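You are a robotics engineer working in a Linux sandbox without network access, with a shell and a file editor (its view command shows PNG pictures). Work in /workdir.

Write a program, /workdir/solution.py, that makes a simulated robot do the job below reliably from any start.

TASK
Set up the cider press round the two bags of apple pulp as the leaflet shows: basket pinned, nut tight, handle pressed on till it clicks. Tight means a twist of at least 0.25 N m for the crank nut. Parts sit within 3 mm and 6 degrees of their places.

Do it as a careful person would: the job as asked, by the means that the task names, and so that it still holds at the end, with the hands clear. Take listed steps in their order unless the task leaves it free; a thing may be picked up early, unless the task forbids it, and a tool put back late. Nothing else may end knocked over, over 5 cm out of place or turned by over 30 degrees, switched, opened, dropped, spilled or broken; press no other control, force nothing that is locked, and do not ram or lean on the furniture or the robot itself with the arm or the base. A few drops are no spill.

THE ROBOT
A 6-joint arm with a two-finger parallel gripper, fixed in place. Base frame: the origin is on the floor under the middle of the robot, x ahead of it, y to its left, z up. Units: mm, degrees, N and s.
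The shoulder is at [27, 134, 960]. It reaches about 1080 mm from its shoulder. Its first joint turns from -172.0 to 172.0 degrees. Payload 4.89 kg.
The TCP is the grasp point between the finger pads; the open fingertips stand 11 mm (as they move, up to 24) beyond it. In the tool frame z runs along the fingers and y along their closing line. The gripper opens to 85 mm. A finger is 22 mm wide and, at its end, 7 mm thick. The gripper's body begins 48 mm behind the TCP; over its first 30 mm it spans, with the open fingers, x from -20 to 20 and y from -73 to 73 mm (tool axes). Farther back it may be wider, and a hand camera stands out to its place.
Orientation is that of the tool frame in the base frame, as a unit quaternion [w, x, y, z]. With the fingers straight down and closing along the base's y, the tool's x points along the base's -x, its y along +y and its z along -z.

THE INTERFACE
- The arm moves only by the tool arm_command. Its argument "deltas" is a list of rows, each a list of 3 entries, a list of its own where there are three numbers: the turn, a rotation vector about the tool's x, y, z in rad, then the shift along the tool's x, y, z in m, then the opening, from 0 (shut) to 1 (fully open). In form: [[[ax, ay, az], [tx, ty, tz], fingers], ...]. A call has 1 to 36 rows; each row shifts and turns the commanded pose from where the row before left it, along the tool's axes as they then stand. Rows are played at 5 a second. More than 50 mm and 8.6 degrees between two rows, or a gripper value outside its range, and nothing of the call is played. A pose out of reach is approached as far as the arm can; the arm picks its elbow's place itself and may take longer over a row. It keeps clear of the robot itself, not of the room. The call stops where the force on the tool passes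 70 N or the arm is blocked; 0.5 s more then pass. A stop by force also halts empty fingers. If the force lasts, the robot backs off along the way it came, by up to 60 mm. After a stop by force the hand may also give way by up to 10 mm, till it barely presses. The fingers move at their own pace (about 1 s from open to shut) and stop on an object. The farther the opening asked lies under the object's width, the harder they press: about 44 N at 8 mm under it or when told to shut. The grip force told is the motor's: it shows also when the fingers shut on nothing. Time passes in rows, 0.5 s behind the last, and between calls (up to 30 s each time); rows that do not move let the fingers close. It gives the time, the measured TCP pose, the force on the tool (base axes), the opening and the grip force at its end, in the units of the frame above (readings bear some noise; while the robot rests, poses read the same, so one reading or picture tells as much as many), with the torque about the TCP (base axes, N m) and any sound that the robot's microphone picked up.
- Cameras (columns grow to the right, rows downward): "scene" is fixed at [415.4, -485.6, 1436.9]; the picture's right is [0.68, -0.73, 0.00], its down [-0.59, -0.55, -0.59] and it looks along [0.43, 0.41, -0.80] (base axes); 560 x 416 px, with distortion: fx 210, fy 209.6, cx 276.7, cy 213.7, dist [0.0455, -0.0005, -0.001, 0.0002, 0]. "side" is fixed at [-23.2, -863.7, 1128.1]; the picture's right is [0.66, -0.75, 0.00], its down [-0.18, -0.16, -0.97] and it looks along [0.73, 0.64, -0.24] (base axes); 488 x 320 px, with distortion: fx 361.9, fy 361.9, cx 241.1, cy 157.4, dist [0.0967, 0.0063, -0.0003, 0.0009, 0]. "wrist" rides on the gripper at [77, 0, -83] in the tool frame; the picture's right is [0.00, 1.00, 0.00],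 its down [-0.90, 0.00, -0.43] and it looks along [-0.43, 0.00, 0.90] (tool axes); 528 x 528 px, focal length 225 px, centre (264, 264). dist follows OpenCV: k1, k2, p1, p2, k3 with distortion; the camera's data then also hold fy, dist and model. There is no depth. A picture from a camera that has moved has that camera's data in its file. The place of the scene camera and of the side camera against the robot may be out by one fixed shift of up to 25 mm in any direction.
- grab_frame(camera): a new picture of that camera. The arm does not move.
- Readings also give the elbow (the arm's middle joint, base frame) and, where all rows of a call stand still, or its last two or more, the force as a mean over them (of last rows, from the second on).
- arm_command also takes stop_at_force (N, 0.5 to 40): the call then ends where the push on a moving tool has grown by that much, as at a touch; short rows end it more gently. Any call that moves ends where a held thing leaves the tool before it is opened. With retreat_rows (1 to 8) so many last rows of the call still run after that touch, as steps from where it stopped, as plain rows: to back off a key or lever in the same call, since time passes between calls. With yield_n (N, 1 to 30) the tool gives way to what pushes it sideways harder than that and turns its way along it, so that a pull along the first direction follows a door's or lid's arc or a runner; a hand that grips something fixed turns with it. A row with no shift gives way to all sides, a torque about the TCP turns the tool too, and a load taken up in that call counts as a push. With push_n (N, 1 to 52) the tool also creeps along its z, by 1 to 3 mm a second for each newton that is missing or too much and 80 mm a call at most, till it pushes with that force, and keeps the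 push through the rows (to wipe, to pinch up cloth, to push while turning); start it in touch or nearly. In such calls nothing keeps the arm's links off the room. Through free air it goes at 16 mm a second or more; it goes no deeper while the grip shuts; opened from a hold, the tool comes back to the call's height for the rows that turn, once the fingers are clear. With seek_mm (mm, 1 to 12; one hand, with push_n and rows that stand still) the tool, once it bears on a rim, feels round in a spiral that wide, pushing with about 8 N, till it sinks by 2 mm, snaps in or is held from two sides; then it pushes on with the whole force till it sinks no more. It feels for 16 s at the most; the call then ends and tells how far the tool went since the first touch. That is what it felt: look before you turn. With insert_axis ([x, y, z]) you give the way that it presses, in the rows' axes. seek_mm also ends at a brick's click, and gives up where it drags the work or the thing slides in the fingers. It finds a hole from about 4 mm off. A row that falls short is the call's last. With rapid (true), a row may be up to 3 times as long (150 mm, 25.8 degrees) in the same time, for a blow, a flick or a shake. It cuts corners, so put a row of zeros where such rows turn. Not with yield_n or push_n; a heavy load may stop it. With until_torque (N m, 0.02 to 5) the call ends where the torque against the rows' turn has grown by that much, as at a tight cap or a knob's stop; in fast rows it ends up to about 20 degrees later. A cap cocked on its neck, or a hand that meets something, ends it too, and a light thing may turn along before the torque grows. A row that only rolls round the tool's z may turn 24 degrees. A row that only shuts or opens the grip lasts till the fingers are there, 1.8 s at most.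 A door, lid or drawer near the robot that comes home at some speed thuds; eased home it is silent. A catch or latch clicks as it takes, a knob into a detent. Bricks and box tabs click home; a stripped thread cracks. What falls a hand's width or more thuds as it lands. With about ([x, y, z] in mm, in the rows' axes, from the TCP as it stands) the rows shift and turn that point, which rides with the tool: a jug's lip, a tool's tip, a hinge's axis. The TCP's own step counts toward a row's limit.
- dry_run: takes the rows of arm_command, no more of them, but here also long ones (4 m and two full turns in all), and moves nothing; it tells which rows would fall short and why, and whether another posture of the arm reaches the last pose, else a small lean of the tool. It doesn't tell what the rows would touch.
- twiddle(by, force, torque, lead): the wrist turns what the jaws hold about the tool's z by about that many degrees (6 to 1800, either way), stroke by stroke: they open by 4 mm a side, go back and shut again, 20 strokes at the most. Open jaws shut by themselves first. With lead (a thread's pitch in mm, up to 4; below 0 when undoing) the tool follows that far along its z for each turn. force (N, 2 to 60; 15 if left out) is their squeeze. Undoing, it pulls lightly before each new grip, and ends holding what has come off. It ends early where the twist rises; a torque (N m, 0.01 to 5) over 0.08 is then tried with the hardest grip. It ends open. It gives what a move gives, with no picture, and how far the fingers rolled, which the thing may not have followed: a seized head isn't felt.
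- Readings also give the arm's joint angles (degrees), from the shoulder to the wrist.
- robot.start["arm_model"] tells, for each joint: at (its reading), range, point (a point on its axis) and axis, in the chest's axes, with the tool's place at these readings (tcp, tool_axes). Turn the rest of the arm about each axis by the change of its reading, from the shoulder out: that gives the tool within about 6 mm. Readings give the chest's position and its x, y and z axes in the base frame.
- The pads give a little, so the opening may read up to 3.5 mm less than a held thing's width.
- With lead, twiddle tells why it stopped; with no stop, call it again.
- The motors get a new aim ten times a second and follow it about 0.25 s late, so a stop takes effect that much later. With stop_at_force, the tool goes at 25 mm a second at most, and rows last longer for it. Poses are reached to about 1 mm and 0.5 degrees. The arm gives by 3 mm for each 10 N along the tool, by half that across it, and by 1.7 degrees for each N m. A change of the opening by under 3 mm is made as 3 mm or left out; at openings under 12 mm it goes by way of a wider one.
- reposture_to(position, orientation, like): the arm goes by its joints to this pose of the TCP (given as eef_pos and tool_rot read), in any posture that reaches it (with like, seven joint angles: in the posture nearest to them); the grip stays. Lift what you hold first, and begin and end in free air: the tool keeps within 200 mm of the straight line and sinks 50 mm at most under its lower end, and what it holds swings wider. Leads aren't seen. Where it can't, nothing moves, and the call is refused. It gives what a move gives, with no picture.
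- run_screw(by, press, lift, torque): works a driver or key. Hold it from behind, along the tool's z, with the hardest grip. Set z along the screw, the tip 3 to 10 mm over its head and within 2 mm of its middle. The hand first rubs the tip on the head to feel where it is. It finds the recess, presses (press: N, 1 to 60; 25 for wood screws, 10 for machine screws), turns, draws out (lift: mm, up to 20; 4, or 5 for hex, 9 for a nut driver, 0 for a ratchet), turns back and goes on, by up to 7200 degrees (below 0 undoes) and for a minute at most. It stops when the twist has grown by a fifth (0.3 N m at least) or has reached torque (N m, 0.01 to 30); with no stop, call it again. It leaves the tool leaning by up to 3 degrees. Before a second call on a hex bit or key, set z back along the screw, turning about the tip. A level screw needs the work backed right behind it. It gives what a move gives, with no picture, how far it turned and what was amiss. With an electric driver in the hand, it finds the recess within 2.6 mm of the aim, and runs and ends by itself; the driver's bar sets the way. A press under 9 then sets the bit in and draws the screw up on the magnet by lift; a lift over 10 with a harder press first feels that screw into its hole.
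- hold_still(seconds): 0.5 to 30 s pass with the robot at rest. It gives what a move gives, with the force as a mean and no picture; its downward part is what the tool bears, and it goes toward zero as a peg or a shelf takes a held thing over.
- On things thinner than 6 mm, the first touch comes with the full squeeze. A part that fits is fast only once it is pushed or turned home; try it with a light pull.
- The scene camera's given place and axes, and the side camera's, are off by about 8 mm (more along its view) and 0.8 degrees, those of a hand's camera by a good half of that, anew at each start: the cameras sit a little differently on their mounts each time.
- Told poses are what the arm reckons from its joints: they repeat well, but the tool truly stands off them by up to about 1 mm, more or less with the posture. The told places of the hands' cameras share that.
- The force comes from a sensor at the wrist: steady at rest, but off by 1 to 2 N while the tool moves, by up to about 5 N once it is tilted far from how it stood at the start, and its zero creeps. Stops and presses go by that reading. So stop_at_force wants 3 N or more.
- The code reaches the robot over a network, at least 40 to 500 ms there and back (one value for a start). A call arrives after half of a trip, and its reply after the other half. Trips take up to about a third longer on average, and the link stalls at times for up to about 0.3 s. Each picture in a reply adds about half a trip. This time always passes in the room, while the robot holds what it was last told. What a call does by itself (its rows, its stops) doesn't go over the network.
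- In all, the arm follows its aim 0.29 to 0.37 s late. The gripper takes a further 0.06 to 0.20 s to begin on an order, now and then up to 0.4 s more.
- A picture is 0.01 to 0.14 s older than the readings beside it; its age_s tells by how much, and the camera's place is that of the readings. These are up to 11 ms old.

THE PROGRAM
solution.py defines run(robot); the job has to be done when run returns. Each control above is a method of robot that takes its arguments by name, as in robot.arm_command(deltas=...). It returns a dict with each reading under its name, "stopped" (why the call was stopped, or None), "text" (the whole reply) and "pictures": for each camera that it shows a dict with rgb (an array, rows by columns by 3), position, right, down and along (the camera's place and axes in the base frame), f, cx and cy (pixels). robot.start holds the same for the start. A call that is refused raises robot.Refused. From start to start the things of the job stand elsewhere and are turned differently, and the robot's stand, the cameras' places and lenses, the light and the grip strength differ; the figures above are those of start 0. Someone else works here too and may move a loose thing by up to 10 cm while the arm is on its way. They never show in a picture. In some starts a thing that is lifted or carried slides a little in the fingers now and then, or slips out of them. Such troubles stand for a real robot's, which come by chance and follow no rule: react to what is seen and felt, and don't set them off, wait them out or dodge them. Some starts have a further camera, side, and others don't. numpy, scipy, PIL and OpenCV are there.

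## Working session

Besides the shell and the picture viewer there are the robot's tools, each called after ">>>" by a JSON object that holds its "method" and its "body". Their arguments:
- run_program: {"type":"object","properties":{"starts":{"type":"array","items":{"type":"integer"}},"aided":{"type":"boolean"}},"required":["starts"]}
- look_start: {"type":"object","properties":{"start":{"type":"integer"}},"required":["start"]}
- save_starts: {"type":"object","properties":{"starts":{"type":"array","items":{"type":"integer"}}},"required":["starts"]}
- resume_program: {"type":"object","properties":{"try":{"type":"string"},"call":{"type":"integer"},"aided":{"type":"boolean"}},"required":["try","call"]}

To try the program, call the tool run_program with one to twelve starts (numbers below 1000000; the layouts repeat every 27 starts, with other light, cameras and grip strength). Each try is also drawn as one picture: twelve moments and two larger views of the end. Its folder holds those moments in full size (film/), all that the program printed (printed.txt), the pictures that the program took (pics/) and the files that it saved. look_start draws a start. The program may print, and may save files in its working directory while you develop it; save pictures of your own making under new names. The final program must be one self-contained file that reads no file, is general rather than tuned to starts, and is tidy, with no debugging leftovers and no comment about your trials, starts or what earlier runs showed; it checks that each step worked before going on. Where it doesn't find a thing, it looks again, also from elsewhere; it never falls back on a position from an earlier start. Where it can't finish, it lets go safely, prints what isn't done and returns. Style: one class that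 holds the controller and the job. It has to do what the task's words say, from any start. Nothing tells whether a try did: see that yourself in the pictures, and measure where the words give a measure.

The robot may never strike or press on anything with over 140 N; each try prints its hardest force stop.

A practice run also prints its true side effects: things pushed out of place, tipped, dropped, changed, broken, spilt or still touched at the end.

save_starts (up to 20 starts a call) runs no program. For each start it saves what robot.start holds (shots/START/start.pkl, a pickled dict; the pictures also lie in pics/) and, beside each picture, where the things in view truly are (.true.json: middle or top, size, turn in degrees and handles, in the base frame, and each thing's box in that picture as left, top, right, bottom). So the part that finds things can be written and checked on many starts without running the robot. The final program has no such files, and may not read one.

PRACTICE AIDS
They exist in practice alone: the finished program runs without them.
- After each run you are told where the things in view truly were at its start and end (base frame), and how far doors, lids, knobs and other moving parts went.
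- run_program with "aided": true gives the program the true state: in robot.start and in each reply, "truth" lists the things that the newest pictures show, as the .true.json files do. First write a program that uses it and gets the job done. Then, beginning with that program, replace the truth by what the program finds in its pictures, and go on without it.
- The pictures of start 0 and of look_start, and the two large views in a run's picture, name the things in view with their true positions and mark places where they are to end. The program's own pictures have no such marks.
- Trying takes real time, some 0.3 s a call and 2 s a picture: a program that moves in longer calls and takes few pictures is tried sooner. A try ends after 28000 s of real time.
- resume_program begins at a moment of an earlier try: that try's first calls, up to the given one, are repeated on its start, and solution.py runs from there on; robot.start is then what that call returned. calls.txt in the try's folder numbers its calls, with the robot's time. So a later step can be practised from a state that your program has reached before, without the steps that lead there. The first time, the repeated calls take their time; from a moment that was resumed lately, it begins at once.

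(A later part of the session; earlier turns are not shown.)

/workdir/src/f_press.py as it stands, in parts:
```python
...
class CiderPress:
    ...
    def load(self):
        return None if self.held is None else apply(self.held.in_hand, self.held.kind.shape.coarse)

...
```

```bash
cd /workdir && cat src/g_handle.py dev/wrap.py dev/m_job.py dev/mk.sh dev/lib.py
```

```text
    # ------------------------------------------------------------ keeping track

    def relocate(self, lost):
        """Looks for things that aren't where they were: first round their last place, then all over."""
        spot = frame(pointing(0)[:3, :3], lost[0].pose[:3, 3])
        NOTE("relocate", [t.kind.name for t in lost])
        for thing in lost:
            thing.pose = thing.step = None
        self.jaws = 85.0
        bearing, radius = stance(spot)[:2]
        middle = stance(frame(spot[:3, :3], self.pan_at))[0]
        rounds = [[(bearing + swing, radius - back, 290) for swing, back in ((-7, 90), (7, 20))]] * 2
        rounds += [[(middle + swing, reach, 340) for swing in (side * 40, side * 14, 0)] for reach in (500, 760) for side in (1, -1)]
        for views in rounds:
            pics = [self.view(b, max(r, 380), self.table + h) for b, r, h in views]
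            self.search(pics, self.kit)
            if all(t.pose is not None for t in lost):
                return
        NOTE("not found")

    def confirm(self, thing, pic):
        """Checks in a picture that the thing and its loose neighbours lie where they were; finds them again if not."""
        paint(pic, self.table, self.pan_at)
        lost = []
        for other in [thing] + [t for t in self.things if t is not thing and t.pose is not None and t.step is None]:
            if other.kind.name != "leaflet" and distance(other.pose, thing.pose) < 250:
                shape, scene = other.kind.shape, self.scene(other)
                pose, quality, count = fit([pic], shape, other.pose, ON_TABLE, scene, (5, 4, 3, 3))
                merit = quality * paint_match([pic], shape, pose, scene)
                NOTE("confirm", other.kind.name, "%.2f %.2f" % (quality, merit), count, "%.1f" % gap(shape, pose, other.pose))
                if other is thing and merit > 0.25 and gap(shape, pose, thing.pose) < 5:
                    thing.pose = pose
                elif other is thing or (count > 0.15 * len(shape.points) and merit < 0.12):
                    lost.append(other)
        if lost:
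            self.relocate(lost)
        return not lost

    def regard(self, pic):
        """Finds how the held thing sits in the fingers; tells whether it is still there."""
        thing = self.held
        stiffness = freedom((2, 0.5, 2), (1.5, 5, 1.5), self.tool[:3, :3])
        pose, quality, count = fit([pic], thing.kind.shape, thing.pose, stiffness, self.scene(thing), (6, 4, 3, 3, 2))
        change = inv(self.tool) @ pose @ inv(thing.in_hand)
        NOTE("in hand %.2f" % quality, count, apply(change, (0, 0, 15)) - (0, 0, 15), np.degrees(Rotation.from_matrix(change[:3, :3]).as_rotvec()))
        if quality > 0.25:
            thing.pose, thing.in_hand = pose, inv(self.tool) @ pose
        return self.reply["opening"] > thing.width - 4.5

    def follow_press(self, pics):
        """Refits the pan, and moves what is on it along."""
        before = self.pan.pose
        pose, quality, count = fit(pics, self.pan.kind.shape, before, freedom((1, 1, 0.1), (0.05, 0.05, 1)), self.scene(self.pan), (4, 3, 2, 2))
        NOTE("pan %.2f" % quality, count, (inv(before) @ pose)[:3, 3], "%.2f" % heading((inv(before) @ pose)[:, 0]))
        if quality > 0.3 and count > 100:
            for thing in self.things:
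                if thing is self.pan or (thing.step is not None and thing is not self.held):
                    thing.pose = pose @ inv(before) @ thing.pose

    # ------------------------------------------------------------ handling

    def take(self, thing, grasp):
        """Picks a thing up; tells whether it is in the hand."""
        self.jaws = 85.0
        self.travel(self.above(thing.pose @ grasp.tool, 55))
        pics = [self.look()]
        if not self.confirm(thing, pics[0]):
            return False
        tool = thing.pose @ grasp.tool
        self.set_jaws(grasp.opening)
        self.glide(raised(tool, min(30, self.aim[2, 3] - tool[2, 3])))
        if not self.feel(tool, 6, 2.4) and self.tool[2, 3] > tool[2, 3] + 2:
            self.glide(raised(tool, 55))
            return False
        pics.append(self.look())
        pose, quality, count = fit(pics[1:], thing.kind.shape, thing.pose, freedom((1, 1, 0.1), (0.05, 0.05, 2)), self.scene(thing), (5, 4, 3, 3))
        NOTE("at grasp %.2f" % quality, count, pose[:3, 3] - thing.pose[:3, 3], "%.1f" % angle_between(pose, thing.pose), "tool off", self.tool[:3, 3] - tool[:3, 3])
        if quality < 0.2 or gap(thing.kind.shape, pose, thing.pose) > 4:
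            self.glide(raised(tool, 55))
            return False
        self.set_jaws(grasp.width - (4 if thing.kind.name == "bag" else 9))
        NOTE("width", grasp.width, self.reply["opening"])
        if not -4.5 < self.reply["opening"] - grasp.width < 3:
            self.set_jaws(grasp.opening)
            self.glide(raised(tool, 55))
            return False
        self.held, thing.in_hand, thing.width, thing.step = thing, inv(self.tool) @ thing.pose, grasp.width, None
        self.glide(self.above(self.aim, 15), 8)
        return self.regard(self.look())

    def bring(self, place, landings, mouth):
        """Carries the held thing to a place, given as a function, and lowers it in; tells whether it got down."""
        thing = self.held
        landing = self.best_landing(thing, thing.in_hand, thing.width, place(), landings)[1]
        if landing is None:
            NOTE("no landing")
            return False
        NOTE("landing", landing[:3, 3])
        tool = place() @ landing @ inv(thing.in_hand)
        low = max(3, mouth + 5 - landing[2, 3])
        self.travel(self.above(tool, low))
        for height in (None, low) if self.aim[2, 3] > tool[2, 3] + low + 12 else (None,):
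            if height is not None and not self.feel(raised(tool, height), 6, 0):
                return False
            pic = self.look()
            if not self.regard(pic):
                return False
            self.follow_press([pic])
            tool = place() @ landing @ inv(thing.in_hand)
            self.glide(raised(tool, self.aim[2, 3] - tool[2, 3]))
        for dx, dy in [(0, 0)] + [(r * np.cos(a), r * np.sin(a)) for r in (1.2, 2.4) for a in np.radians((0, 180, 90, 270, 45, 225, 135, 315))]:
            goal = shift(dx, dy, 0) @ tool
            self.play([raised(goal, self.aim[2, 3] - tool[2, 3])])
            self.feel(raised(goal, -0.7), 5, 4)
            NOTE("lowered", dx, dy, self.tool[:3, 3] - tool[:3, 3])
            if self.tool[2, 3] < tool[2, 3] + 2.5 or thing.kind.name == "handle":
                return True
            self.play(between(self.aim, raised(self.aim, 4), 2))
        return False

    def let_go(self):
        """Opens the fingers a little and lifts the hand away."""
        thing, self.held = self.held, None
        thing.pose = self.tool @ thing.in_hand
        self.set_jaws(max(14, thing.width + 6))
        self.glide(raised(self.aim, 20), 5)
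        self.glide(self.above(self.aim, 25))
        self.set_jaws(85)

    def misfit(self, step):
        """Looks at a step's part; gives its distance and angle from its place."""
        thing, pics = step.thing, [self.look()]
        self.follow_press(pics)
        place = self.place_of(step)
        guess = shift(0, 0, place[2, 3] - thing.pose[2, 3]) @ thing.pose
        thing.pose, quality, count = fit(pics, thing.kind.shape, guess, freedom((2, 2, 0.5), (1, 1, 3)), self.scene(thing), (5, 4, 3, 2, 2))
        off = inv(place) @ thing.pose
        NOTE("misfit", step.label, "%.2f" % quality, count, off[:3, 3], np.degrees(Rotation.from_matrix(off[:3, :3]).as_rotvec()))
        return off

    def push_bag(self, step):
        """Slides a bag home with both fingertips against its round side."""
        opening, heights = 30, self.heights(step.thing)
        out = (inv(self.place_of(step)) @ step.thing.pose)[1, 3]
        options = []
        for side, lean in product((1, -1), (0, 10, 20)):
            tool = self.place_of(step) @ pointing(-90 * side, lean * side)
            tool[:3, 3] = apply(self.place_of(step), (0, 54.7, 22)) - tool[:3, :3] @ (-11 * side, 0, fingertip(opening))
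            start = shift(*self.place_of(step)[:3, 1] * (out + 4)) @ tool
            options.append((effort(tool, opening, heights) + effort(start, opening, heights), tool, start))
        cost, tool, start = min(options, key=lambda o: o[0])
        self.jaws = opening
        self.travel(self.above(start, 35))
        if self.feel(start, 5, 0):
            self.feel(tool, 8, 20)
            self.glide(start, 4)
        self.glide(self.above(start, 45))
        self.set_jaws(85)
        step.thing.pose = self.place_of(step)

    def press_down(self, thing, top, force, depth):
        """Presses on a point with the shut fingertips."""
        heights, options = self.heights(thing), []
        for yaw in range(0, 360, 15):
            tool = shift(*top) @ pointing(yaw) @ shift(0, 0, -fingertip(0))
            options.append((effort(raised(tool, 1.5), 0, heights), tool))
        cost, tool = min(options, key=lambda o: o[0])
        self.jaws = 0.0
        self.travel(self.above(tool, 25))
        self.feel(raised(tool, -depth), force, 30)
        NOTE("pressed", cost, self.tool[:3, 3] - tool[:3, 3], self.reply["text"])
        self.glide(self.above(tool, 45))
        self.set_jaws(85)

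    def screw(self, step):
        """Runs the held nut down the spindle by half turns till it is tight."""
        nut = step.thing
        for stroke in range(16):
            span = min(160 - roll_of(self.aim), 300 if stroke == 0 else 180)
            start = self.aim
            poses = [start @ turn("z", a) for a in np.linspace(0, span, int(span / 10) + 1)[1:]]
            done = not self.play(poses, push_n=5, until_torque=0.3)
            self.aim = self.tool
            NOTE("stroke", stroke, span, self.tool[:3, 3] - start[:3, 3], "z %.1f" % ((self.tool @ nut.in_hand)[2, 3] - self.table), self.reply["text"])
            if done:
                return
            self.set_jaws(nut.width + 10)
            low = raised(self.aim, 1.5)
            back = 180 if roll_of(low) - 360 < -165 else 360
            self.play(between(self.aim, raised(low, 32), 16) + [raised(low, 32) @ turn("z", -a) for a in range(20, back + 1, 20)])
            self.glide(low @ turn("z", -back), 12)
            nut.in_hand = turn("z", back) @ nut.in_hand
            self.set_jaws(nut.width - 9)

    def install(self, step):
        """Brings a part to its place, by way of a stopover if need be."""
        for _ in range(8):
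            loose = [t for t in self.things if t.kind.name == step.kind and t.step is None and t.pose is not None]
            (cost, grasp, stop), thing = min(((self.plan(t, step), t) for t in loose), key=lambda p: p[0][0])
            if grasp is None:
                raise self.Unfinished(f"the {step.label} can't be reached")
            NOTE("=====", step.label, "cost %.1f" % cost, "lean %.0f" % np.degrees(np.arccos(-(thing.pose @ grasp.tool)[2, 2])), grasp.tool[:3, 3], stop is not None and stop[:3, 3])
            if not self.take(thing, grasp):
                self.held = None
                continue
            if stop is not None:
                self.bring(lambda: stop, [(0, spin) for spin in (SPINS if len(thing.kind.rests) == 1 else SPINS[:1])], 0)
                self.let_go()
                continue
            if not self.bring(lambda: self.place_of(step), self.landings(step), step.mouth):
                raise self.Unfinished(f"the {step.label} doesn't go in")
            step.thing, thing.step = thing, step
            if step.kind == "nut":
                self.screw(step)
                step.place = shift(0, 0, PLATE_TOP)
            self.let_go()
            off = self.misfit(step)
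            if step.kind == "bag" and off[1, 3] > 1.5:
                self.push_bag(step)
                self.misfit(step)
            if step.kind == "handle":
                self.press_down(thing, apply(self.place_of(step), (0, 0, 38)), 40, 14)
                self.misfit(step)
            return
        raise self.Unfinished(f"the {step.label} keeps getting away")

    @property
    def pan_at(self):
        return self.pan.pose[:3, 3]


import pickle, time, traceback, sys
np.set_printoptions(precision=1, suppress=True, linewidth=170)
class Recorder:
    def __init__(s, robot):
        s.r, s.start, s.Refused, s.log, s.truth, s.out = robot, robot.start, robot.Refused, [('start', {}, robot.start)], None, open('log.txt', 'w')
        s.t = 0
    def __getattr__(s, name):
        def call(**k):
            o = getattr(s.r, name)(**k)
            s.log.append((name, k, o))
            if o.get('truth') is not None: s.truth = o['truth']
            if 'time' in o: s.t = o['time']
            if name != 'grab_frame':
                opt = {a: b for a, b in k.items() if a != 'deltas'}
                s.note('   ', name[:3], len(k.get('deltas', [])), opt or '', o.get('eef_pos'), 'F', o.get('contact_force'), 'T', o.get('wrist_torque'), 'o', o.get('opening'), o.get('finger_force'), 'q7', o['joint angles'][-1] if 'joint angles' in o else '', o.get('stopped') or '', o.get('sound') or o.get('sounds') or '')
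            else: s.note('    pic', sum(n == 'grab_frame' for n, _, _ in s.log) - 1)
            return o
        return call
    def note(s, *a):
        print('%3d %5.1f' % (len(s.log) - 1, s.t), *a, file=s.out, flush=True)
class Traced(CiderPress):
    shots = []
    def look(self):
        pic = super().look()
        self.shots.append(dict(call=len(self.robot.log) - 1, mount=self.mount, table=self.table, opening=self.reply['opening'], things=None))
        if len(self.shots) > 1: self.shots[-2]['things'] = self.state()
        return pic
    def play(self, *a, **k):
        if self.shots and self.shots[-1]['things'] is None: self.shots[-1]['after'] = self.shots[-1].get('after') or self.state()
        return super().play(*a, **k)
    def state(self):
        return [(t.kind.name, None if t.pose is None else t.pose.copy()) for t in self.things]
def NOTE(*a): REC.note(*a)
def run(robot):
    global REC
    REC = Recorder(robot); c = Traced(REC); t0 = time.time()
    try: main(c)
    except Exception: traceback.print_exc(file=sys.stdout)
    pickle.dump(dict(log=REC.log, shots=c.shots, things=c.state(), mount=c.mount, table=c.table, area=c.area), open('rec.pkl', 'wb'))
    print('real %.0f cpu %.0f calls %d pics %d' % (time.time() - t0, time.process_time(), len(REC.log), len(c.shots)))
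def main(c):
    c.survey()
    print('table %.1f' % c.table, [t.kind.name for t in c.things if t.pose is None])
    for step in c.steps:
        c.install(step)
        print(step.label, len(REC.log), end='; ')
    c.view(stance(c.tool)[0], 600, 1100)
#!/bin/bash
cd /workdir; cat src/[a-y]_*.py dev/wrap.py dev/m_$1.py > solution.py; python3 -m py_compile solution.py && wc -l solution.py
import glob,pickle,sys,time
exec(''.join(open(f).read() for f in sorted(glob.glob('/workdir/src/[a-y]_*.py'))))
np.set_printoptions(precision=2,suppress=True,linewidth=170)
import os
KIT=make_kit(); SH={k:v.shape for k,v in KIT.items()}
make_kit=lambda:KIT
NAMES={'press pan':'pan','drain grid':'grid','apple pulp bag':'bag','black basket half':'black half','red basket half':'red half','basket pin':'pin','pressing board':'board','press block':'block','thrust plate':'plate','crank nut':'nut','crank handle':'handle','leaflet':'leaflet'}
def truth_pose(t):
    k=NAMES[t['name']]; m=SH[k].middle.copy()
    if k=='pan': m[2]=85.5
    if k=='leaflet': return shift(*t['centre'][:2],735)@turn('z',t['yaw']+90)@shift(-19,0,0)
    return shift(*t['centre'])@turn('z',t['yaw'])@(turn('y',t['tilt']) if t['tilt']>30 else np.eye(4))@shift(*-m)
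def overlay(pic,items,crop=None,size=400):
    pts=[pixels(pic,apply(pic.view@P,S.points[visible_edges(pic,S,P,[x for x in items if x[1] is not P])])) for S,P in items]
    if crop is None: c=np.array([264,230.]); h=264
    else:
        uv=pts[crop] if len(pts[crop]) else np.array([[164,164],[364,364.]]); c=(uv.min(0)+uv.max(0))/2; h=max(35,(uv.max(0)-uv.min(0)).max()/2+12)
    k=size/2/h; M=np.array([[k,0,size/2-k*c[0]],[0,k,size/2-k*c[1]]])
    im=cv2.warpAffine(pic.soft[:,:,::-1],M,(size,size),flags=cv2.INTER_CUBIC); im=(255*np.clip(im/230,0,1)**.75).astype(np.uint8)
    for j,uv in enumerate(pts):
        for u in uv@M[:,:2].T+M[:,2]: cv2.circle(im,tuple(np.round(u*16).astype(int)),10,(0,255,0) if j==crop or crop is None else (255,255,0),-1,cv2.LINE_AA,4)
    return np.ascontiguousarray(im[::-1,::-1])
def sheet(ims,cols,name='/workdir/tmp/s1.png'):
    ims=list(ims)
    while len(ims)%cols: ims.append(ims[0]*0)
    cv2.imwrite(name,np.vstack([np.hstack(ims[i:i+cols]) for i in range(0,len(ims),cols)]))
```

```bash
cd /workdir && ls runs/ runs/010_start36 && nproc && grep -n "=====" runs/010_start36/log.txt | cut -c1-140; grep -m1 "stopped in row" runs/010_start36/log.txt; tail -60 runs/010_start36/log.txt | cut -c1-200
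```

```text
runs/:
002_start1
004_start20
005_start20
006_start9
007_start9
008_start27
008_start28
008_start29
008_start30
008_start31
008_start32
008_start33
008_start34
008_start35
009_start36
009_start37
009_start38
010_start36
010_start39
010_start40
010_start41

runs/010_start36:
calls.txt
film
film.png
log.txt
pics
printed.txt
rec.pkl
solution.py
2
33: 32  78.5 ===== drain grid cost 2.4 lean 30 [ 3.2 -5.5 36. ] False
70: 54 132.1 ===== back bag cost 0.5 lean 10 [24.7 30.2 49.9] False
116: 81 186.3 ===== front bag cost 2.3 lean 5 [-23.8  30.1  49.2] False
168:115 255.6 ===== black basket half cost 1.0 lean 0 [ 0.  64.2 86.2] False
208:140 301.4 ===== red basket half cost 0.9 lean 0 [-0.  64.2 86.2] False
253:167 351.7 ===== left pin cost 4.2 lean 35 [-20.5  -0.   38.9] False
287:187 393.4 ===== right pin cost 6.3 lean 10 [-20.2   0.   27.9] [808.6 134.8 742.3]
318:208 434.7 ===== right pin cost 3.7 lean 40 [-20.7   0.   42.3] False
353:230 473.5 ===== back board cost 0.3 lean 5 [-0.  37.6 41.6] False
394:255 521.4 ===== front board cost 0.1 lean 5 [ 0.  37.6 41.6] False
436:281 566.0 ===== left block cost 1.8 lean 0 [ -0.  -30.   41.2] False
475:306 610.8 ===== right block cost 1.8 lean 0 [  0.  -30.   41.2] False
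322 643.1     arm 7 {'stop_at_force': 5} [729.8, -79.3, 886.8] F [0.5, -0.5, 1.1] T [0.06, 0.05, 0.01] o 24.1 34.0 q7 -16.9 stopped in row 7: the force on the tool changed by as much as was asked; the commanded pose now lies on the row's line, as far along as the tool got 
327 650.6     arm 1  [729.0, -79.7, 890.6] F [0.1, -0.8, -0.1] T [0.1, -0.01, -0.01] o 24.1 34.8 q7 -17.6  
328 652.8     arm 7 {'stop_at_force': 5} [729.0, -79.5, 886.9] F [0.6, -0.3, 0.4] T [0.05, 0.08, 0.01] o 24.1 34.2 q7 -17.7 stopped in row 6: the force on the tool changed by as much as was asked; the
328 652.8 lowered -1.2 1.4695761589768238e-16 [-1.1 -0.5  3. ]
329 654.3     arm 2  [729.1, -79.5, 890.2] F [0.2, -0.3, -1.1] T [0.04, 0.03, 0.0] o 24.1 34.3 q7 -17.7  
330 655.5     arm 1  [730.8, -77.9, 890.4] F [-0.1, -1.1, -0.4] T [0.14, -0.03, -0.02] o 24.1 34.4 q7 -17.4  
331 657.8     arm 7 {'stop_at_force': 5} [730.9, -78.0, 886.8] F [0.5, -0.2, 1.5] T [0.04, 0.05, 0.0] o 24.1 34.0 q7 -17.4 stopped in row 7: the force on the tool changed by as much as was asked; the 
331 657.8 lowered 7.347880794884119e-17 1.2 [0.8 1.  2.9]
332 659.2     arm 2  [730.6, -77.8, 890.8] F [0.6, 0.3, -0.2] T [-0.04, 0.08, 0.0] o 24.1 34.6 q7 -17.4  
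333 660.5     arm 1  [729.6, -80.1, 890.8] F [0.9, 0.2, -1.1] T [-0.03, 0.12, -0.01] o 24.1 33.9 q7 -16.9  
334 662.4     arm 7 {'stop_at_force': 5} [729.7, -79.7, 886.6] F [0.4, 0.1, 0.0] T [-0.01, 0.04, 0.01] o 24.1 34.6 q7 -16.9 stopped in row 5: the force on the tool changed by as much as was asked; the
334 662.4 lowered -2.2043642384652356e-16 -1.2 [-0.4 -0.7  2.7]
335 663.9     arm 2  [729.8, -79.6, 890.8] F [0.5, 0.1, -1.2] T [-0.01, 0.07, -0.01] o 24.1 34.3 q7 -16.9  
336 665.2     arm 1  [730.3, -78.5, 890.8] F [0.0, 0.4, -0.5] T [-0.05, -0.01, 0.0] o 24.1 34.4 q7 -16.8  
337 667.6     arm 7 {'stop_at_force': 5} [731.3, -78.3, 886.7] F [0.8, -0.2, -0.1] T [0.03, 0.07, 0.01] o 24.1 34.1 q7 -16.7 stopped in row 7: the force on the tool changed by as much as was asked; th
337 667.6 lowered 0.848528137423857 0.8485281374238569 [1.2 0.7 2.8]
338 669.1     arm 2  [731.2, -78.4, 890.7] F [0.3, -0.5, -0.7] T [0.07, 0.04, 0.0] o 24.1 34.3 q7 -16.7  
339 670.4     arm 1  [729.6, -79.7, 890.3] F [-0.1, -0.3, -1.1] T [0.05, -0.02, -0.01] o 24.1 34.5 q7 -17.6  
340 672.4     arm 7 {'stop_at_force': 5} [729.3, -79.9, 886.8] F [-0.3, -0.5, 1.6] T [0.09, -0.07, 0.01] o 24.1 34.4 q7 -17.6 stopped in row 6: the force on the tool changed by as much as was asked; t
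340 672.4 lowered -0.8485281374238572 -0.8485281374238569 [-0.8 -0.9  2.9]
341 673.9     arm 2  [729.1, -80.0, 890.5] F [-0.4, -1.1, -0.7] T [0.15, -0.05, -0.01] o 24.1 34.4 q7 -17.6  
342 675.2     arm 1  [729.5, -78.0, 890.3] F [-0.2, -0.2, -0.9] T [0.04, -0.04, -0.01] o 24.1 34.2 q7 -17.4  
343 677.2     arm 7 {'stop_at_force': 5} [729.4, -78.3, 886.6] F [0.6, -0.5, 0.7] T [0.07, 0.07, 0.0] o 24.1 34.5 q7 -17.4 stopped in row 6: the force on the tool changed by as much as was asked; the 
343 677.2 lowered -0.8485281374238569 0.848528137423857 [-0.7  0.7  2.7]
344 678.7     arm 2  [729.4, -78.4, 890.8] F [0.3, -0.6, -1.0] T [0.08, 0.05, -0.02] o 24.1 34.2 q7 -17.5  
345 680.0     arm 1  [730.8, -79.8, 890.8] F [-0.1, 0.0, -0.4] T [-0.01, -0.02, 0.0] o 24.1 34.2 q7 -17.1  
346 682.2     arm 7 {'stop_at_force': 5} [730.9, -79.8, 886.7] F [0.4, 0.1, 0.8] T [-0.02, 0.02, 0.01] o 24.1 34.4 q7 -17.1 stopped in row 6: the force on the tool changed by as much as was asked; the
346 682.2 lowered 0.8485281374238568 -0.8485281374238572 [ 0.8 -0.8  2.8]
347 683.7     arm 2  [730.6, -79.8, 890.6] F [0.0, -0.1, -0.1] T [0.02, -0.01, -0.02] o 24.1 33.9 q7 -17.1  
348 684.9     arm 1  [732.5, -79.0, 890.6] F [0.1, -0.6, 0.6] T [0.08, 0.0, -0.01] o 24.1 34.3 q7 -16.8  
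349 687.3     arm 7 {'stop_at_force': 5} [732.6, -79.1, 886.6] F [0.8, 0.3, 0.5] T [0.0, 0.1, 0.02] o 24.1 34.3 q7 -16.8 stopped in row 7: the force on the tool changed by as much as was asked; the co
349 687.3 lowered 2.4 0.0 [ 2.5 -0.1  2.7]
350 688.8     arm 2  [732.6, -78.9, 890.4] F [-0.1, -1.0, -0.1] T [0.14, -0.03, -0.02] o 24.1 34.2 q7 -16.8  
351 690.1     arm 1  [727.4, -78.8, 890.6] F [0.5, -0.2, -0.6] T [0.04, 0.07, 0.0] o 24.1 33.8 q7 -17.5  
352 692.0     arm 7 {'stop_at_force': 5} [727.5, -78.9, 886.9] F [-0.3, 0.3, 1.5] T [-0.02, -0.06, 0.0] o 24.1 34.1 q7 -17.6 stopped in row 5: the force on the tool changed by as much as was asked; th
352 692.0 lowered -2.4 2.9391523179536476e-16 [-2.6  0.1  3. ]
353 693.5     arm 2  [727.3, -78.8, 891.0] F [-0.1, -0.1, 0.0] T [0.02, -0.03, -0.01] o 24.1 34.3 q7 -17.6  
354 694.8     arm 1  [730.0, -77.0, 890.7] F [-0.2, -1.3, -0.4] T [0.17, -0.05, -0.01] o 24.1 34.6 q7 -17.3  
355 697.1     arm 7 {'stop_at_force': 5} [730.4, -77.0, 886.6] F [0.0, -0.6, 0.3] T [0.09, -0.04, 0.0] o 24.1 33.9 q7 -17.3 stopped in row 7: the force on the tool changed by as much as was asked; the
355 697.1 lowered 1.4695761589768238e-16 2.4 [0.3 2.  2.7]
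356 698.5     arm 2  [730.2, -76.3, 890.2] F [1.0, -0.1, -1.0] T [0.01, 0.13, -0.01] o 24.1 34.9 q7 -17.3  
357 699.8     arm 1  [730.2, -80.6, 890.5] F [0.2, -0.2, -0.1] T [0.04, 0.02, -0.01] o 24.1 33.9 q7 -17.0  
358 702.1     arm 7 {'stop_at_force': 5} [730.3, -80.5, 886.7] F [-0.4, -0.4, 0.4] T [0.06, -0.09, 0.0] o 24.1 34.3 q7 -17.0 stopped in row 7: the force on the tool changed by as much as was asked; th
358 702.1 lowered -4.408728476930471e-16 -2.4 [ 0.2 -1.5  2.8]
359 703.6     arm 2  [730.2, -80.6, 890.1] F [1.3, -0.4, -0.4] T [0.05, 0.16, -0.01] o 24.1 34.5 q7 -17.0  
360 704.9     arm 1  [731.3, -77.6, 890.8] F [0.3, -0.2, 0.1] T [0.03, 0.03, -0.01] o 24.1 34.0 q7 -17.1  
361 707.2     arm 7 {'stop_at_force': 5} [731.5, -77.8, 886.7] F [-0.2, -0.4, 0.5] T [0.08, -0.08, 0.01] o 24.1 34.1 q7 -17.1 stopped in row 7: the force on the tool changed by as much as was asked; t
361 707.2 lowered 1.697056274847714 1.6970562748477138 [1.4 1.2 2.8]
362 708.7     arm 2  [731.7, -77.7, 890.4] F [0.7, -0.2, -0.4] T [0.04, 0.08, -0.01] o 24.1 34.2 q7 -17.1  
363 710.0     arm 1  [728.4, -80.3, 890.4] F [1.4, -0.4, 0.3] T [0.06, 0.19, -0.01] o 24.1 34.4 q7 -17.4  
364 712.2     arm 7 {'stop_at_force': 5} [728.7, -80.5, 886.8] F [0.4, -0.7, 1.7] T [0.13, 0.0, 0.0] o 24.1 34.4 q7 -17.4 stopped in row 7: the force on the tool changed by as much as was asked; the c
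364 712.2 lowered -1.6970562748477145 -1.6970562748477138 [-1.4 -1.5  2.9]
365 713.6     arm 2  [728.4, -80.2, 890.6] F [0.7, -0.1, -0.1] T [0.03, 0.08, -0.01] o 24.1 34.3 q7 -17.4  
366 714.9     arm 1  [728.6, -77.2, 890.8] F [0.8, -1.2, -0.5] T [0.16, 0.09, -0.01] o 24.1 34.6 q7 -16.6  
367 716.8     arm 7 {'stop_at_force': 5} [728.9, -77.3, 886.6] F [-0.2, 0.0, 0.7] T [0.0, -0.05, 0.01] o 24.1 34.4 q7 -16.6 stopped in row 5: the force on the tool changed by as much as was asked; the
367 716.8 lowered -1.6970562748477138 1.697056274847714 [-1.2  1.7  2.7]
368 718.3     arm 2  [728.6, -77.0, 890.5] F [0.3, -0.5, -1.4] T [0.07, 0.03, -0.01] o 24.1 34.3 q7 -16.6  
369 719.6     arm 1  [730.8, -80.8, 890.7] F [0.2, -0.2, 0.1] T [0.03, 0.02, -0.01] o 24.1 34.4 q7 -17.5  
370 722.0     arm 7 {'stop_at_force': 5} [731.7, -80.8, 886.7] F [0.9, -0.3, 0.9] T [0.01, 0.09, 0.02] o 24.1 34.3 q7 -17.4 stopped in row 7: the force on the tool changed by as much as was asked; the
370 722.0 lowered 1.6970562748477136 -1.6970562748477145 [ 1.6 -1.8  2.8]
371 723.5     arm 2  [731.5, -80.7, 890.2] F [-0.3, -0.3, 0.1] T [0.04, -0.06, 0.0] o 24.1 34.3 q7 -17.4  
```

View /workdir/runs/010_start36/film.png

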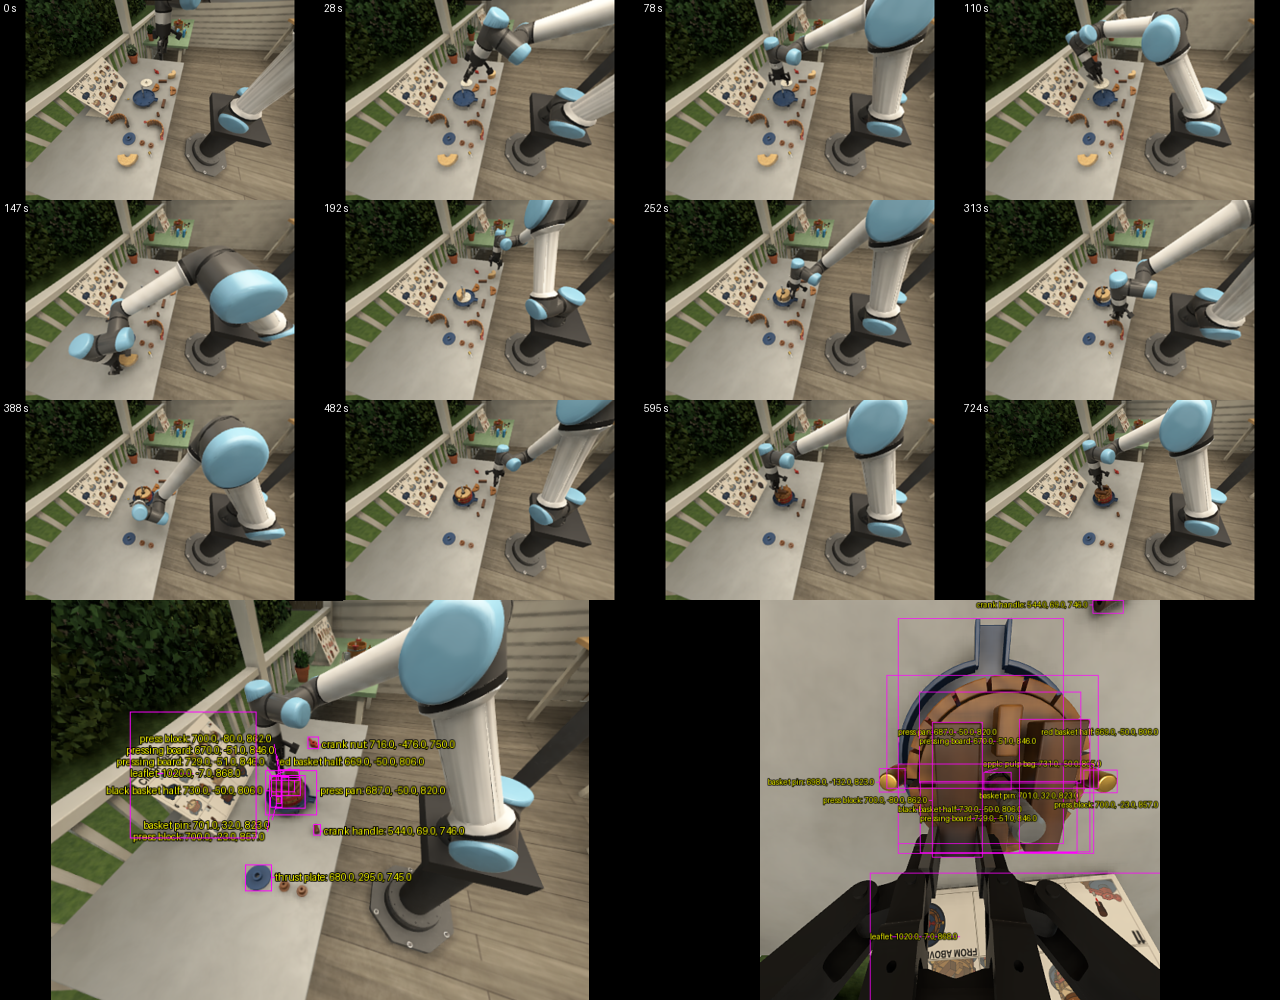

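```bash
cd /workdir && sed -n 436,515p runs/010_start36/log.txt | cut -c1-170; python3 - <<'E'
import pickle
r=pickle.load(open('/workdir/runs/010_start36/rec.pkl','rb'))
print(r['log'][322][2]['text'])
print([k for k in r['log'][322][2]])
E
```

```text
281 566.0 ===== left block cost 1.8 lean 0 [ -0.  -30.   41.2] False
282 572.4     arm 11  [634.5, -321.4, 830.9] F [0.6, -0.4, 0.2] T [0.06, 0.08, 0.01] o 84.8 0.1 q7 -54.5  
283 572.4     pic 72
283 572.4 confirm block 0.86 0.79 111 0.3
283 572.4 confirm nut 0.76 0.69 259 0.4
284 574.8     arm 1  [634.6, -321.4, 831.1] F [0.9, -0.7, 0.0] T [0.12, 0.13, 0.01] o 38.0 0.0 q7 -54.5  
285 576.5     arm 3  [634.7, -321.6, 806.1] F [0.5, 0.0, 0.1] T [0.01, 0.08, 0.02] o 38.0 0.1 q7 -54.5  
286 579.2     arm 8 {'stop_at_force': 6} [634.7, -321.6, 776.3] F [0.1, 0.3, -0.5] T [-0.04, 0.02, 0.0] o 38.0 0.0 q7 -54.5  
287 579.2     pic 73
287 579.2 at grasp 0.83 111 [ 0.1 -0.1 -0. ] 0.0 tool off [-0.7 -0.6 -0.1]
288 582.4     arm 1  [634.8, -321.6, 776.3] F [-0.2, 0.3, -0.5] T [-0.03, -0.03, 0.01] o 24.1 39.5 q7 -54.5  
288 582.4 width 23.6 24.1
289 584.1     arm 3  [634.9, -321.7, 791.0] F [0.2, 0.4, -1.2] T [-0.04, 0.03, -0.03] o 24.1 39.4 q7 -54.5  
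290 584.1     pic 74
290 584.1 in hand 0.79 85 [ 0.  -0.2 -0.3] [-0.1 -0.5  0.1]
290 584.1 landing [0. 0. 0.]
291 589.8     arm 20  [729.0, -22.3, 906.6] F [0.5, -0.9, -0.2] T [0.13, 0.06, 0.01] o 24.1 39.3 q7 -13.5  
292 589.8     pic 75
292 589.8 in hand 0.55 86 [ 0.2 -0.3  0.2] [ 0.1 -0.8  0.7]
292 589.8 pan 0.48 370 [-0.1  0.1  0. ] 0.05
293 591.9     arm 2  [730.2, -22.2, 906.7] F [-0.4, -0.6, -0.1] T [0.09, -0.08, 0.0] o 24.1 39.0 q7 -14.0  
294 593.4     arm 2  [729.3, -22.7, 906.6] F [0.2, -0.3, -0.4] T [0.04, 0.02, -0.01] o 24.1 39.2 q7 -14.3  
295 595.1     arm 3 {'stop_at_force': 6} [729.1, -22.7, 894.3] F [0.3, -0.7, 0.0] T [0.1, 0.03, 0.01] o 24.1 39.0 q7 -14.3  
296 595.1     pic 76
296 595.1 in hand 0.72 61 [ 0.3  0.1 -0. ] [ 0.1 -1.2 -0.1]
296 595.1 pan 0.46 348 [0.1 0.1 0. ] 0.04
297 597.2     arm 2  [730.2, -22.7, 894.3] F [0.2, 0.0, -0.3] T [-0.01, 0.01, 0.01] o 24.1 39.2 q7 -14.1  
298 598.6     arm 2  [730.2, -22.9, 894.0] F [0.0, -0.4, -0.3] T [0.05, -0.02, 0.0] o 24.1 39.1 q7 -13.9  
299 599.9     arm 1  [730.2, -22.8, 894.2] F [0.0, 0.0, -0.2] T [-0.01, -0.01, 0.01] o 24.1 38.8 q7 -13.9  
300 602.0     arm 5 {'stop_at_force': 5} [730.2, -22.8, 886.8] F [-0.3, -0.6, 2.4] T [0.13, -0.02, 0.01] o 24.1 38.6 q7 -13.9  
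300 602.0 lowered 0 0 [-0.  -0.3  0.6]
301 603.5     arm 1  [730.3, -22.9, 885.6] F [0.1, -0.3, 0.6] T [0.05, 0.02, 0.0] o 30.0 0.0 q7 -13.9  
302 605.5     arm 5  [730.2, -22.7, 905.5] F [-0.1, -0.4, -0.7] T [0.06, -0.01, -0.02] o 30.0 0.0 q7 -13.9  
303 607.0     arm 2  [730.0, -22.1, 905.3] F [0.5, -0.9, -0.9] T [0.12, 0.09, -0.02] o 29.6 0.0 q7 -14.2  
304 608.7     arm 3  [729.9, -22.3, 930.8] F [-0.2, -1.3, -0.2] T [0.18, -0.01, -0.03] o 30.0 0.1 q7 -14.2  
305 610.8     arm 1  [729.9, -22.3, 930.7] F [-0.6, -1.0, -0.5] T [0.15, -0.06, -0.03] o 84.8 0.0 q7 -14.2  
306 610.8     pic 77
306 610.8 pan 0.54 398 [-0.2 -0.3  0. ] 0.13
306 610.8 misfit left block 0.57 84 [0.3 0.  0. ] [  0.2  -0.8 179.7]
306 610.8 ===== right block cost 1.8 lean 0 [  0.  -30.   41.2] False
307 617.1     arm 17  [528.6, -77.5, 831.9] F [0.3, 0.1, 0.4] T [0.0, 0.04, 0.01] o 84.8 0.0 q7 61.8  
308 618.6     arm 2  [529.8, -77.3, 831.0] F [-1.2, -0.2, -0.1] T [0.04, -0.16, 0.0] o 84.8 0.0 q7 61.7  
309 618.6     pic 78
309 618.6 confirm block 0.88 0.79 111 0.2
309 618.6 confirm pan 0.51 0.40 338 0.8
309 618.6 confirm handle 0.67 0.46 81 0.4
310 621.3     arm 1  [529.8, -77.3, 831.0] F [-0.7, -0.3, -0.2] T [0.04, -0.1, 0.0] o 37.2 0.1 q7 61.7  
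311 623.0     arm 3  [530.0, -76.8, 806.7] F [-0.2, -0.5, 0.0] T [0.08, -0.02, 0.01] o 37.2 0.1 q7 61.8  
312 625.7     arm 8 {'stop_at_force': 6} [529.9, -76.9, 775.9] F [1.1, 0.2, 0.3] T [-0.02, 0.16, 0.01] o 37.2 0.2 q7 61.8  
313 625.7     pic 79
313 625.7 at grasp 0.89 111 [-0.  -0.2  0. ] 0.0 tool off [ 0.2 -0.1  0. ]
314 628.1     arm 1  [529.9, -76.9, 776.0] F [0.8, -0.2, 0.3] T [0.07, 0.1, 0.0] o 24.1 34.6 q7 61.8  
314 628.1 width 23.6 24.1
315 629.8     arm 3  [529.8, -76.7, 790.9] F [-0.2, -0.4, -1.0] T [0.04, -0.01, -0.02] o 24.1 34.1 q7 61.8  
316 629.8     pic 80
316 629.8 in hand 0.80 85 [0.1 0.2 0.1] [ 0.3 -0.3  0. ]
316 629.8 landing [0. 0. 0.]
317 635.5     arm 20  [730.0, -78.2, 899.7] F [0.4, 0.0, 0.5] T [0.0, 0.04, 0.0] o 24.1 34.3 q7 -18.4  
318 635.5     pic 81
318 635.5 in hand 0.72 60 [0.4 0.1 0.3] [-0.3 -2.1 -0.6]
318 635.5 pan 0.47 366 [ 0.6 -0.1  0. ] -0.35
319 637.8     arm 3  [730.6, -78.2, 899.9] F [0.3, -0.6, -0.6] T [0.08, 0.03, 0.0] o 24.1 35.0 q7 -17.4  
320 639.5     arm 3  [730.0, -79.2, 899.8] F [0.5, -0.8, 0.0] T [0.11, 0.06, -0.01] o 24.1 34.1 q7 -16.9  
321 640.7     arm 1  [730.0, -79.3, 899.8] F [0.4, -0.6, -0.3] T [0.09, 0.04, -0.01] o 24.1 34.3 q7 -16.9  
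322 643.1     arm 7 {'stop_at_force': 5} [729.8, -79.3, 886.8] F [0.5, -0.5, 1.1] T [0.06, 0.05, 0.01] o 24.1 34.0 q7 -16.9 stopped in row 7: the force on the tool change
322 643.1 lowered 0 0 [-0.3 -0.3  2.9]
323 644.5     arm 2  [729.9, -79.3, 890.1] F [0.6, -0.6, -0.8] T [0.1, 0.08, -0.01] o 24.1 34.2 q7 -16.9  
324 645.8     arm 1  [731.7, -79.0, 890.8] F [0.3, -0.6, -0.6] T [0.08, 0.04, 0.0] o 24.1 34.8 q7 -16.8  
325 647.9     arm 7 {'stop_at_force': 5} [731.6, -78.9, 886.9] F [-0.2, 0.2, 1.1] T [-0.02, -0.06, 0.01] o 24.1 34.3 q7 -16.8 stopped in row 6: the force on the tool chan
325 647.9 lowered 1.2 0.0 [1.5 0.1 3. ]
326 649.3     arm 2  [731.7, -78.8, 890.3] F [-0.2, -0.1, -0.6] T [0.02, -0.03, -0.01] o 24.1 34.3 q7 -16.8  
327 650.6     arm 1  [729.0, -79.7, 890.6] F [0.1, -0.8, -0.1] T [0.1, -0.01, -0.01] o 24.1 34.8 q7 -17.6  
328 652.8     arm 7 {'stop_at_force': 5} [729.0, -79.5, 886.9] F [0.6, -0.3, 0.4] T [0.05, 0.08, 0.01] o 24.1 34.2 q7 -17.7 stopped in row 6: the force on the tool change
328 652.8 lowered -1.2 1.4695761589768238e-16 [-1.1 -0.5  3. ]
329 654.3     arm 2  [729.1, -79.5, 890.2] F [0.2, -0.3, -1.1] T [0.04, 0.03, 0.0] o 24.1 34.3 q7 -17.7  
330 655.5     arm 1  [730.8, -77.9, 890.4] F [-0.1, -1.1, -0.4] T [0.14, -0.03, -0.02] o 24.1 34.4 q7 -17.4  
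331 657.8     arm 7 {'stop_at_force': 5} [730.9, -78.0, 886.8] F [0.5, -0.2, 1.5] T [0.04, 0.05, 0.0] o 24.1 34.0 q7 -17.4 stopped in row 7: the force on the tool changed
331 657.8 lowered 7.347880794884119e-17 1.2 [0.8 1.  2.9]
332 659.2     arm 2  [730.6, -77.8, 890.8] F [0.6, 0.3, -0.2] T [-0.04, 0.08, 0.0] o 24.1 34.6 q7 -17.4  
333 660.5     arm 1  [729.6, -80.1, 890.8] F [0.9, 0.2, -1.1] T [-0.03, 0.12, -0.01] o 24.1 33.9 q7 -16.9  
time: 643.1
eef_pos: [729.8, -79.3, 886.8]
tool_rot: [-0.023, 0.008, 1.0, -0.004]
contact_force: [0.5, -0.5, 1.1]
wrist_torque: [0.06, 0.05, 0.01]
opening: 24.1
finger_force: 34.0
joint angles: [-17.8, 32.3, 0.0, 86.1, 116.1, 91.2, -16.9]
elbow: [279.0, -63.0, 1318.9]
joints allow a turn about the tool's z of: [190.0, -150.0]
chest position: [0.1, -0.1, 960.1]
chest axes: [[1.0, 0.0, 0.0], [0.0, 1.0, 0.0], [0.0, 0.0, 1.0]]
stopped in row 7: the force on the tool changed by as much as was asked; the commanded pose now lies on the row's line, as far along as the tool got
['stopped', 'text', 'time', 'eef_pos', 'tool_rot', 'contact_force', 'wrist_torque', 'opening', 'finger_force', 'joint angles', 'elbow', "joints allow a turn about the tool's z of", 'chest position', 'chest axes', 'stopped in row 7', 'truth', 'pictures']
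```

```bash
cd /workdir && n=$(grep -n "===== black" runs/010_start39/log.txt | cut -d: -f1); sed -n "$((n-42)),$((n+42))p" runs/010_start39/log.txt | cut -c1-150
```

```text
 91 164.9     arm 3  [836.3, 297.7, 815.3] F [-0.1, 0.2, 0.6] T [-0.01, 0.0, 0.02] o 69.3 0.0 q7 15.3  
 92 167.2     arm 8 {'stop_at_force': 6} [836.3, 297.7, 784.6] F [-0.2, -0.3, 0.4] T [0.04, -0.02, 0.01] o 69.3 0.0 q7 15.3  
 93 167.2     pic 28
 93 167.2 at grasp 0.56 147 [-0.2  0.1  0. ] 0.1 tool off [0.5 0.  0.7]
 94 169.2     arm 1  [836.3, 297.7, 784.8] F [-1.4, -0.5, 1.1] T [0.04, -0.05, 0.02] o 54.5 12.8 q7 15.3  
 94 169.2 width 54.8 54.5
 95 170.5     arm 3  [836.4, 297.8, 800.4] F [-0.8, 0.2, -1.8] T [-0.03, -0.16, 0.0] o 54.5 13.0 q7 15.3  
 96 170.5     pic 29
 96 170.5 in hand 0.53 117 [ 1.  -0.2  0.4] [-0.1 -0.8  0.3]
 96 170.5 landing [0. 9. 0.]
 97 175.1     arm 19  [764.6, 131.4, 940.6] F [-0.3, 0.7, -1.4] T [-0.17, -0.06, 0.01] o 54.5 12.5 q7 92.5  
 98 175.1     pic 30
 98 175.1 in hand 0.44 117 [-0.1  0.1  0.1] [ 0.   0.3 -0.1]
 98 175.1 pan 0.62 459 [-0.2 -0.4  0. ] 0.10
 99 176.3     arm 2  [764.5, 131.4, 940.6] F [-0.6, 0.8, -0.8] T [-0.18, -0.1, 0.0] o 54.5 12.6 q7 92.5  
100 177.4     arm 2  [762.6, 132.2, 939.8] F [-0.2, 0.1, -1.2] T [-0.05, -0.05, -0.01] o 54.5 12.9 q7 92.7  
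101 182.1     arm 20 {'stop_at_force': 6} [763.2, 131.5, 848.8] F [-0.3, 0.6, -1.9] T [-0.13, -0.06, -0.02] o 54.5 12.9 q7 92.7  
102 182.1     pic 31
102 182.1 in hand 0.51 117 [ 0.1 -0.2 -0. ] [ 0.1 -0.2  0.2]
102 182.1 pan 0.46 423 [0. 0. 0.] -0.10
103 183.3     arm 2  [763.3, 131.5, 849.1] F [-0.2, 0.5, -1.8] T [-0.12, -0.04, -0.02] o 54.5 12.5 q7 92.7  
104 184.4     arm 2  [763.3, 131.3, 848.4] F [-0.9, 0.8, -1.1] T [-0.17, -0.13, -0.03] o 54.5 12.6 q7 92.5  
105 185.2     arm 1  [763.3, 131.4, 848.4] F [-0.8, 0.7, -1.1] T [-0.15, -0.12, -0.02] o 54.5 12.6 q7 92.5  
106 187.3     arm 7 {'stop_at_force': 5} [763.6, 131.5, 829.2] F [-0.4, 0.6, 0.4] T [-0.19, -0.04, 0.0] o 54.5 12.6 q7 92.5  
106 187.3 lowered 0 0 [-0.2 -0.4 -0. ]
107 188.4     arm 1  [763.8, 131.5, 828.1] F [-1.0, 0.7, 0.6] T [-0.11, -0.13, -0.01] o 61.2 0.1 q7 92.5  
108 190.1     arm 5  [763.6, 131.5, 848.5] F [-0.1, 0.6, 0.1] T [-0.1, -0.03, -0.02] o 61.2 0.0 q7 92.5  
109 191.1     arm 2  [763.6, 131.5, 848.4] F [-0.1, 0.4, 0.0] T [-0.06, -0.03, -0.01] o 61.2 0.0 q7 92.5  
110 193.1     arm 6  [764.0, 131.5, 938.3] F [0.1, 0.5, 0.1] T [-0.06, 0.01, -0.01] o 61.2 0.0 q7 92.5  
111 194.3     arm 1  [764.1, 131.6, 938.3] F [0.3, 0.2, 0.3] T [-0.04, 0.04, -0.02] o 85.3 0.0 q7 92.6  
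112 194.3     pic 32
112 194.3 pan 0.56 783 [-0.   0.1  0. ] -0.04
112 194.3 misfit front bag 0.65 174 [-0.9  8.7  0.1] [-0.1  0.1  0.1]
113 198.9     arm 18  [720.4, 156.4, 867.0] F [-0.7, 1.2, 0.6] T [-0.16, -0.1, -0.03] o 30.4 0.1 q7 1.0  
114 201.5     arm 10 {'stop_at_force': 5} [720.5, 156.4, 823.4] F [-0.4, 0.6, 0.4] T [-0.06, -0.07, -0.03] o 30.4 0.0 q7 1.0  
115 204.4     arm 11 {'stop_at_force': 8} [732.3, 157.0, 823.8] F [-1.1, 1.4, 0.4] T [-0.13, -0.04, -0.03] o 30.4 0.0 q7 1.0  
116 206.1     arm 5  [720.5, 156.1, 823.9] F [-0.6, 1.1, 0.5] T [-0.13, -0.09, -0.06] o 30.4 0.2 q7 1.0  
117 207.6     arm 4  [720.5, 156.2, 868.6] F [-0.3, 1.0, 0.1] T [-0.12, -0.08, -0.08] o 30.4 0.1 q7 1.0  
118 209.2     arm 1  [720.6, 156.2, 868.6] F [-0.3, 0.8, -0.1] T [-0.11, -0.08, -0.08] o 85.3 0.0 q7 1.0  
119 209.2     pic 33
119 209.2 pan 0.46 480 [ 0.2 -0.6 -0. ] -0.10
119 209.2 misfit front bag 0.58 164 [ 1.  -0.4  0.3] [-0.1  0.2  1. ]
119 209.2 ===== black basket half cost 2.0 lean 30 [-5.4 64.2 88.4] False
120 214.3     arm 15  [890.8, 440.5, 879.5] F [-0.8, -0.1, -0.2] T [0.02, -0.14, -0.06] o 85.3 0.0 q7 -73.5  
121 215.3     arm 2  [891.6, 439.4, 878.6] F [-0.4, 0.4, 0.2] T [-0.07, -0.08, -0.02] o 85.3 0.0 q7 -73.4  
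122 215.3     pic 34
122 215.3 confirm black half 0.79 0.63 710 0.7
122 215.3 confirm plate 0.73 0.63 286 0.5
123 217.2     arm 1  [891.6, 439.4, 878.6] F [-0.4, -0.2, 0.3] T [-0.02, -0.08, -0.02] o 21.5 0.0 q7 -73.4  
124 218.4     arm 3  [891.8, 439.4, 853.4] F [-0.7, -0.2, 0.1] T [0.0, -0.13, -0.03] o 21.5 0.1 q7 -73.4  
125 220.7     arm 8 {'stop_at_force': 6} [892.0, 439.3, 823.6] F [-0.9, 0.0, 1.0] T [-0.07, -0.14, -0.05] o 21.5 0.1 q7 -73.4  
126 220.7     pic 35
126 220.7 at grasp 0.73 567 [-0.1 -0.2 -0. ] 0.0 tool off [ 1.  -0.8  0.2]
127 222.3     arm 1  [891.8, 439.3, 823.8] F [-1.4, 0.2, 1.6] T [-0.09, -0.07, -0.08] o 8.7 32.6 q7 -73.4  
127 222.3 width 7.8 8.7
128 223.6     arm 3  [891.3, 439.4, 838.4] F [-0.7, 0.1, -1.1] T [-0.06, -0.08, -0.05] o 8.7 32.5 q7 -73.4  
129 223.6     pic 36
129 223.6 in hand 0.22 538 [-0.6 -1.5 -0.6] [-0.7 -0.4  0.9]
129 223.6 landing [0. 0. 0.]
130 230.7     arm 31  [866.4, 164.1, 934.2] F [0.7, 1.3, -0.9] T [-0.06, 0.04, -0.05] o 8.7 32.8 q7 101.2  
131 231.7     arm 2  [864.7, 164.1, 933.3] F [0.9, 0.6, -1.1] T [-0.01, 0.05, -0.04] o 8.7 33.0 q7 101.0  
132 231.7     pic 37
132 231.7 in hand 0.23 540 [-0.5 -1.3 -0.6] [-0.3 -0.5  0.7]
132 231.7 pan 0.37 387 [-0.2  0.4  0. ] 0.37
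133 232.9     arm 2  [864.8, 164.1, 933.0] F [0.7, 1.1, -1.1] T [-0.06, 0.04, -0.04] o 8.7 32.4 q7 100.4  
134 234.7     arm 13 {'stop_at_force': 6} [864.9, 164.5, 919.6] F [1.3, 1.1, 0.7] T [-0.13, -0.08, 0.01] o 8.4 32.5 q7 100.5 stopped in row 6: the for
```

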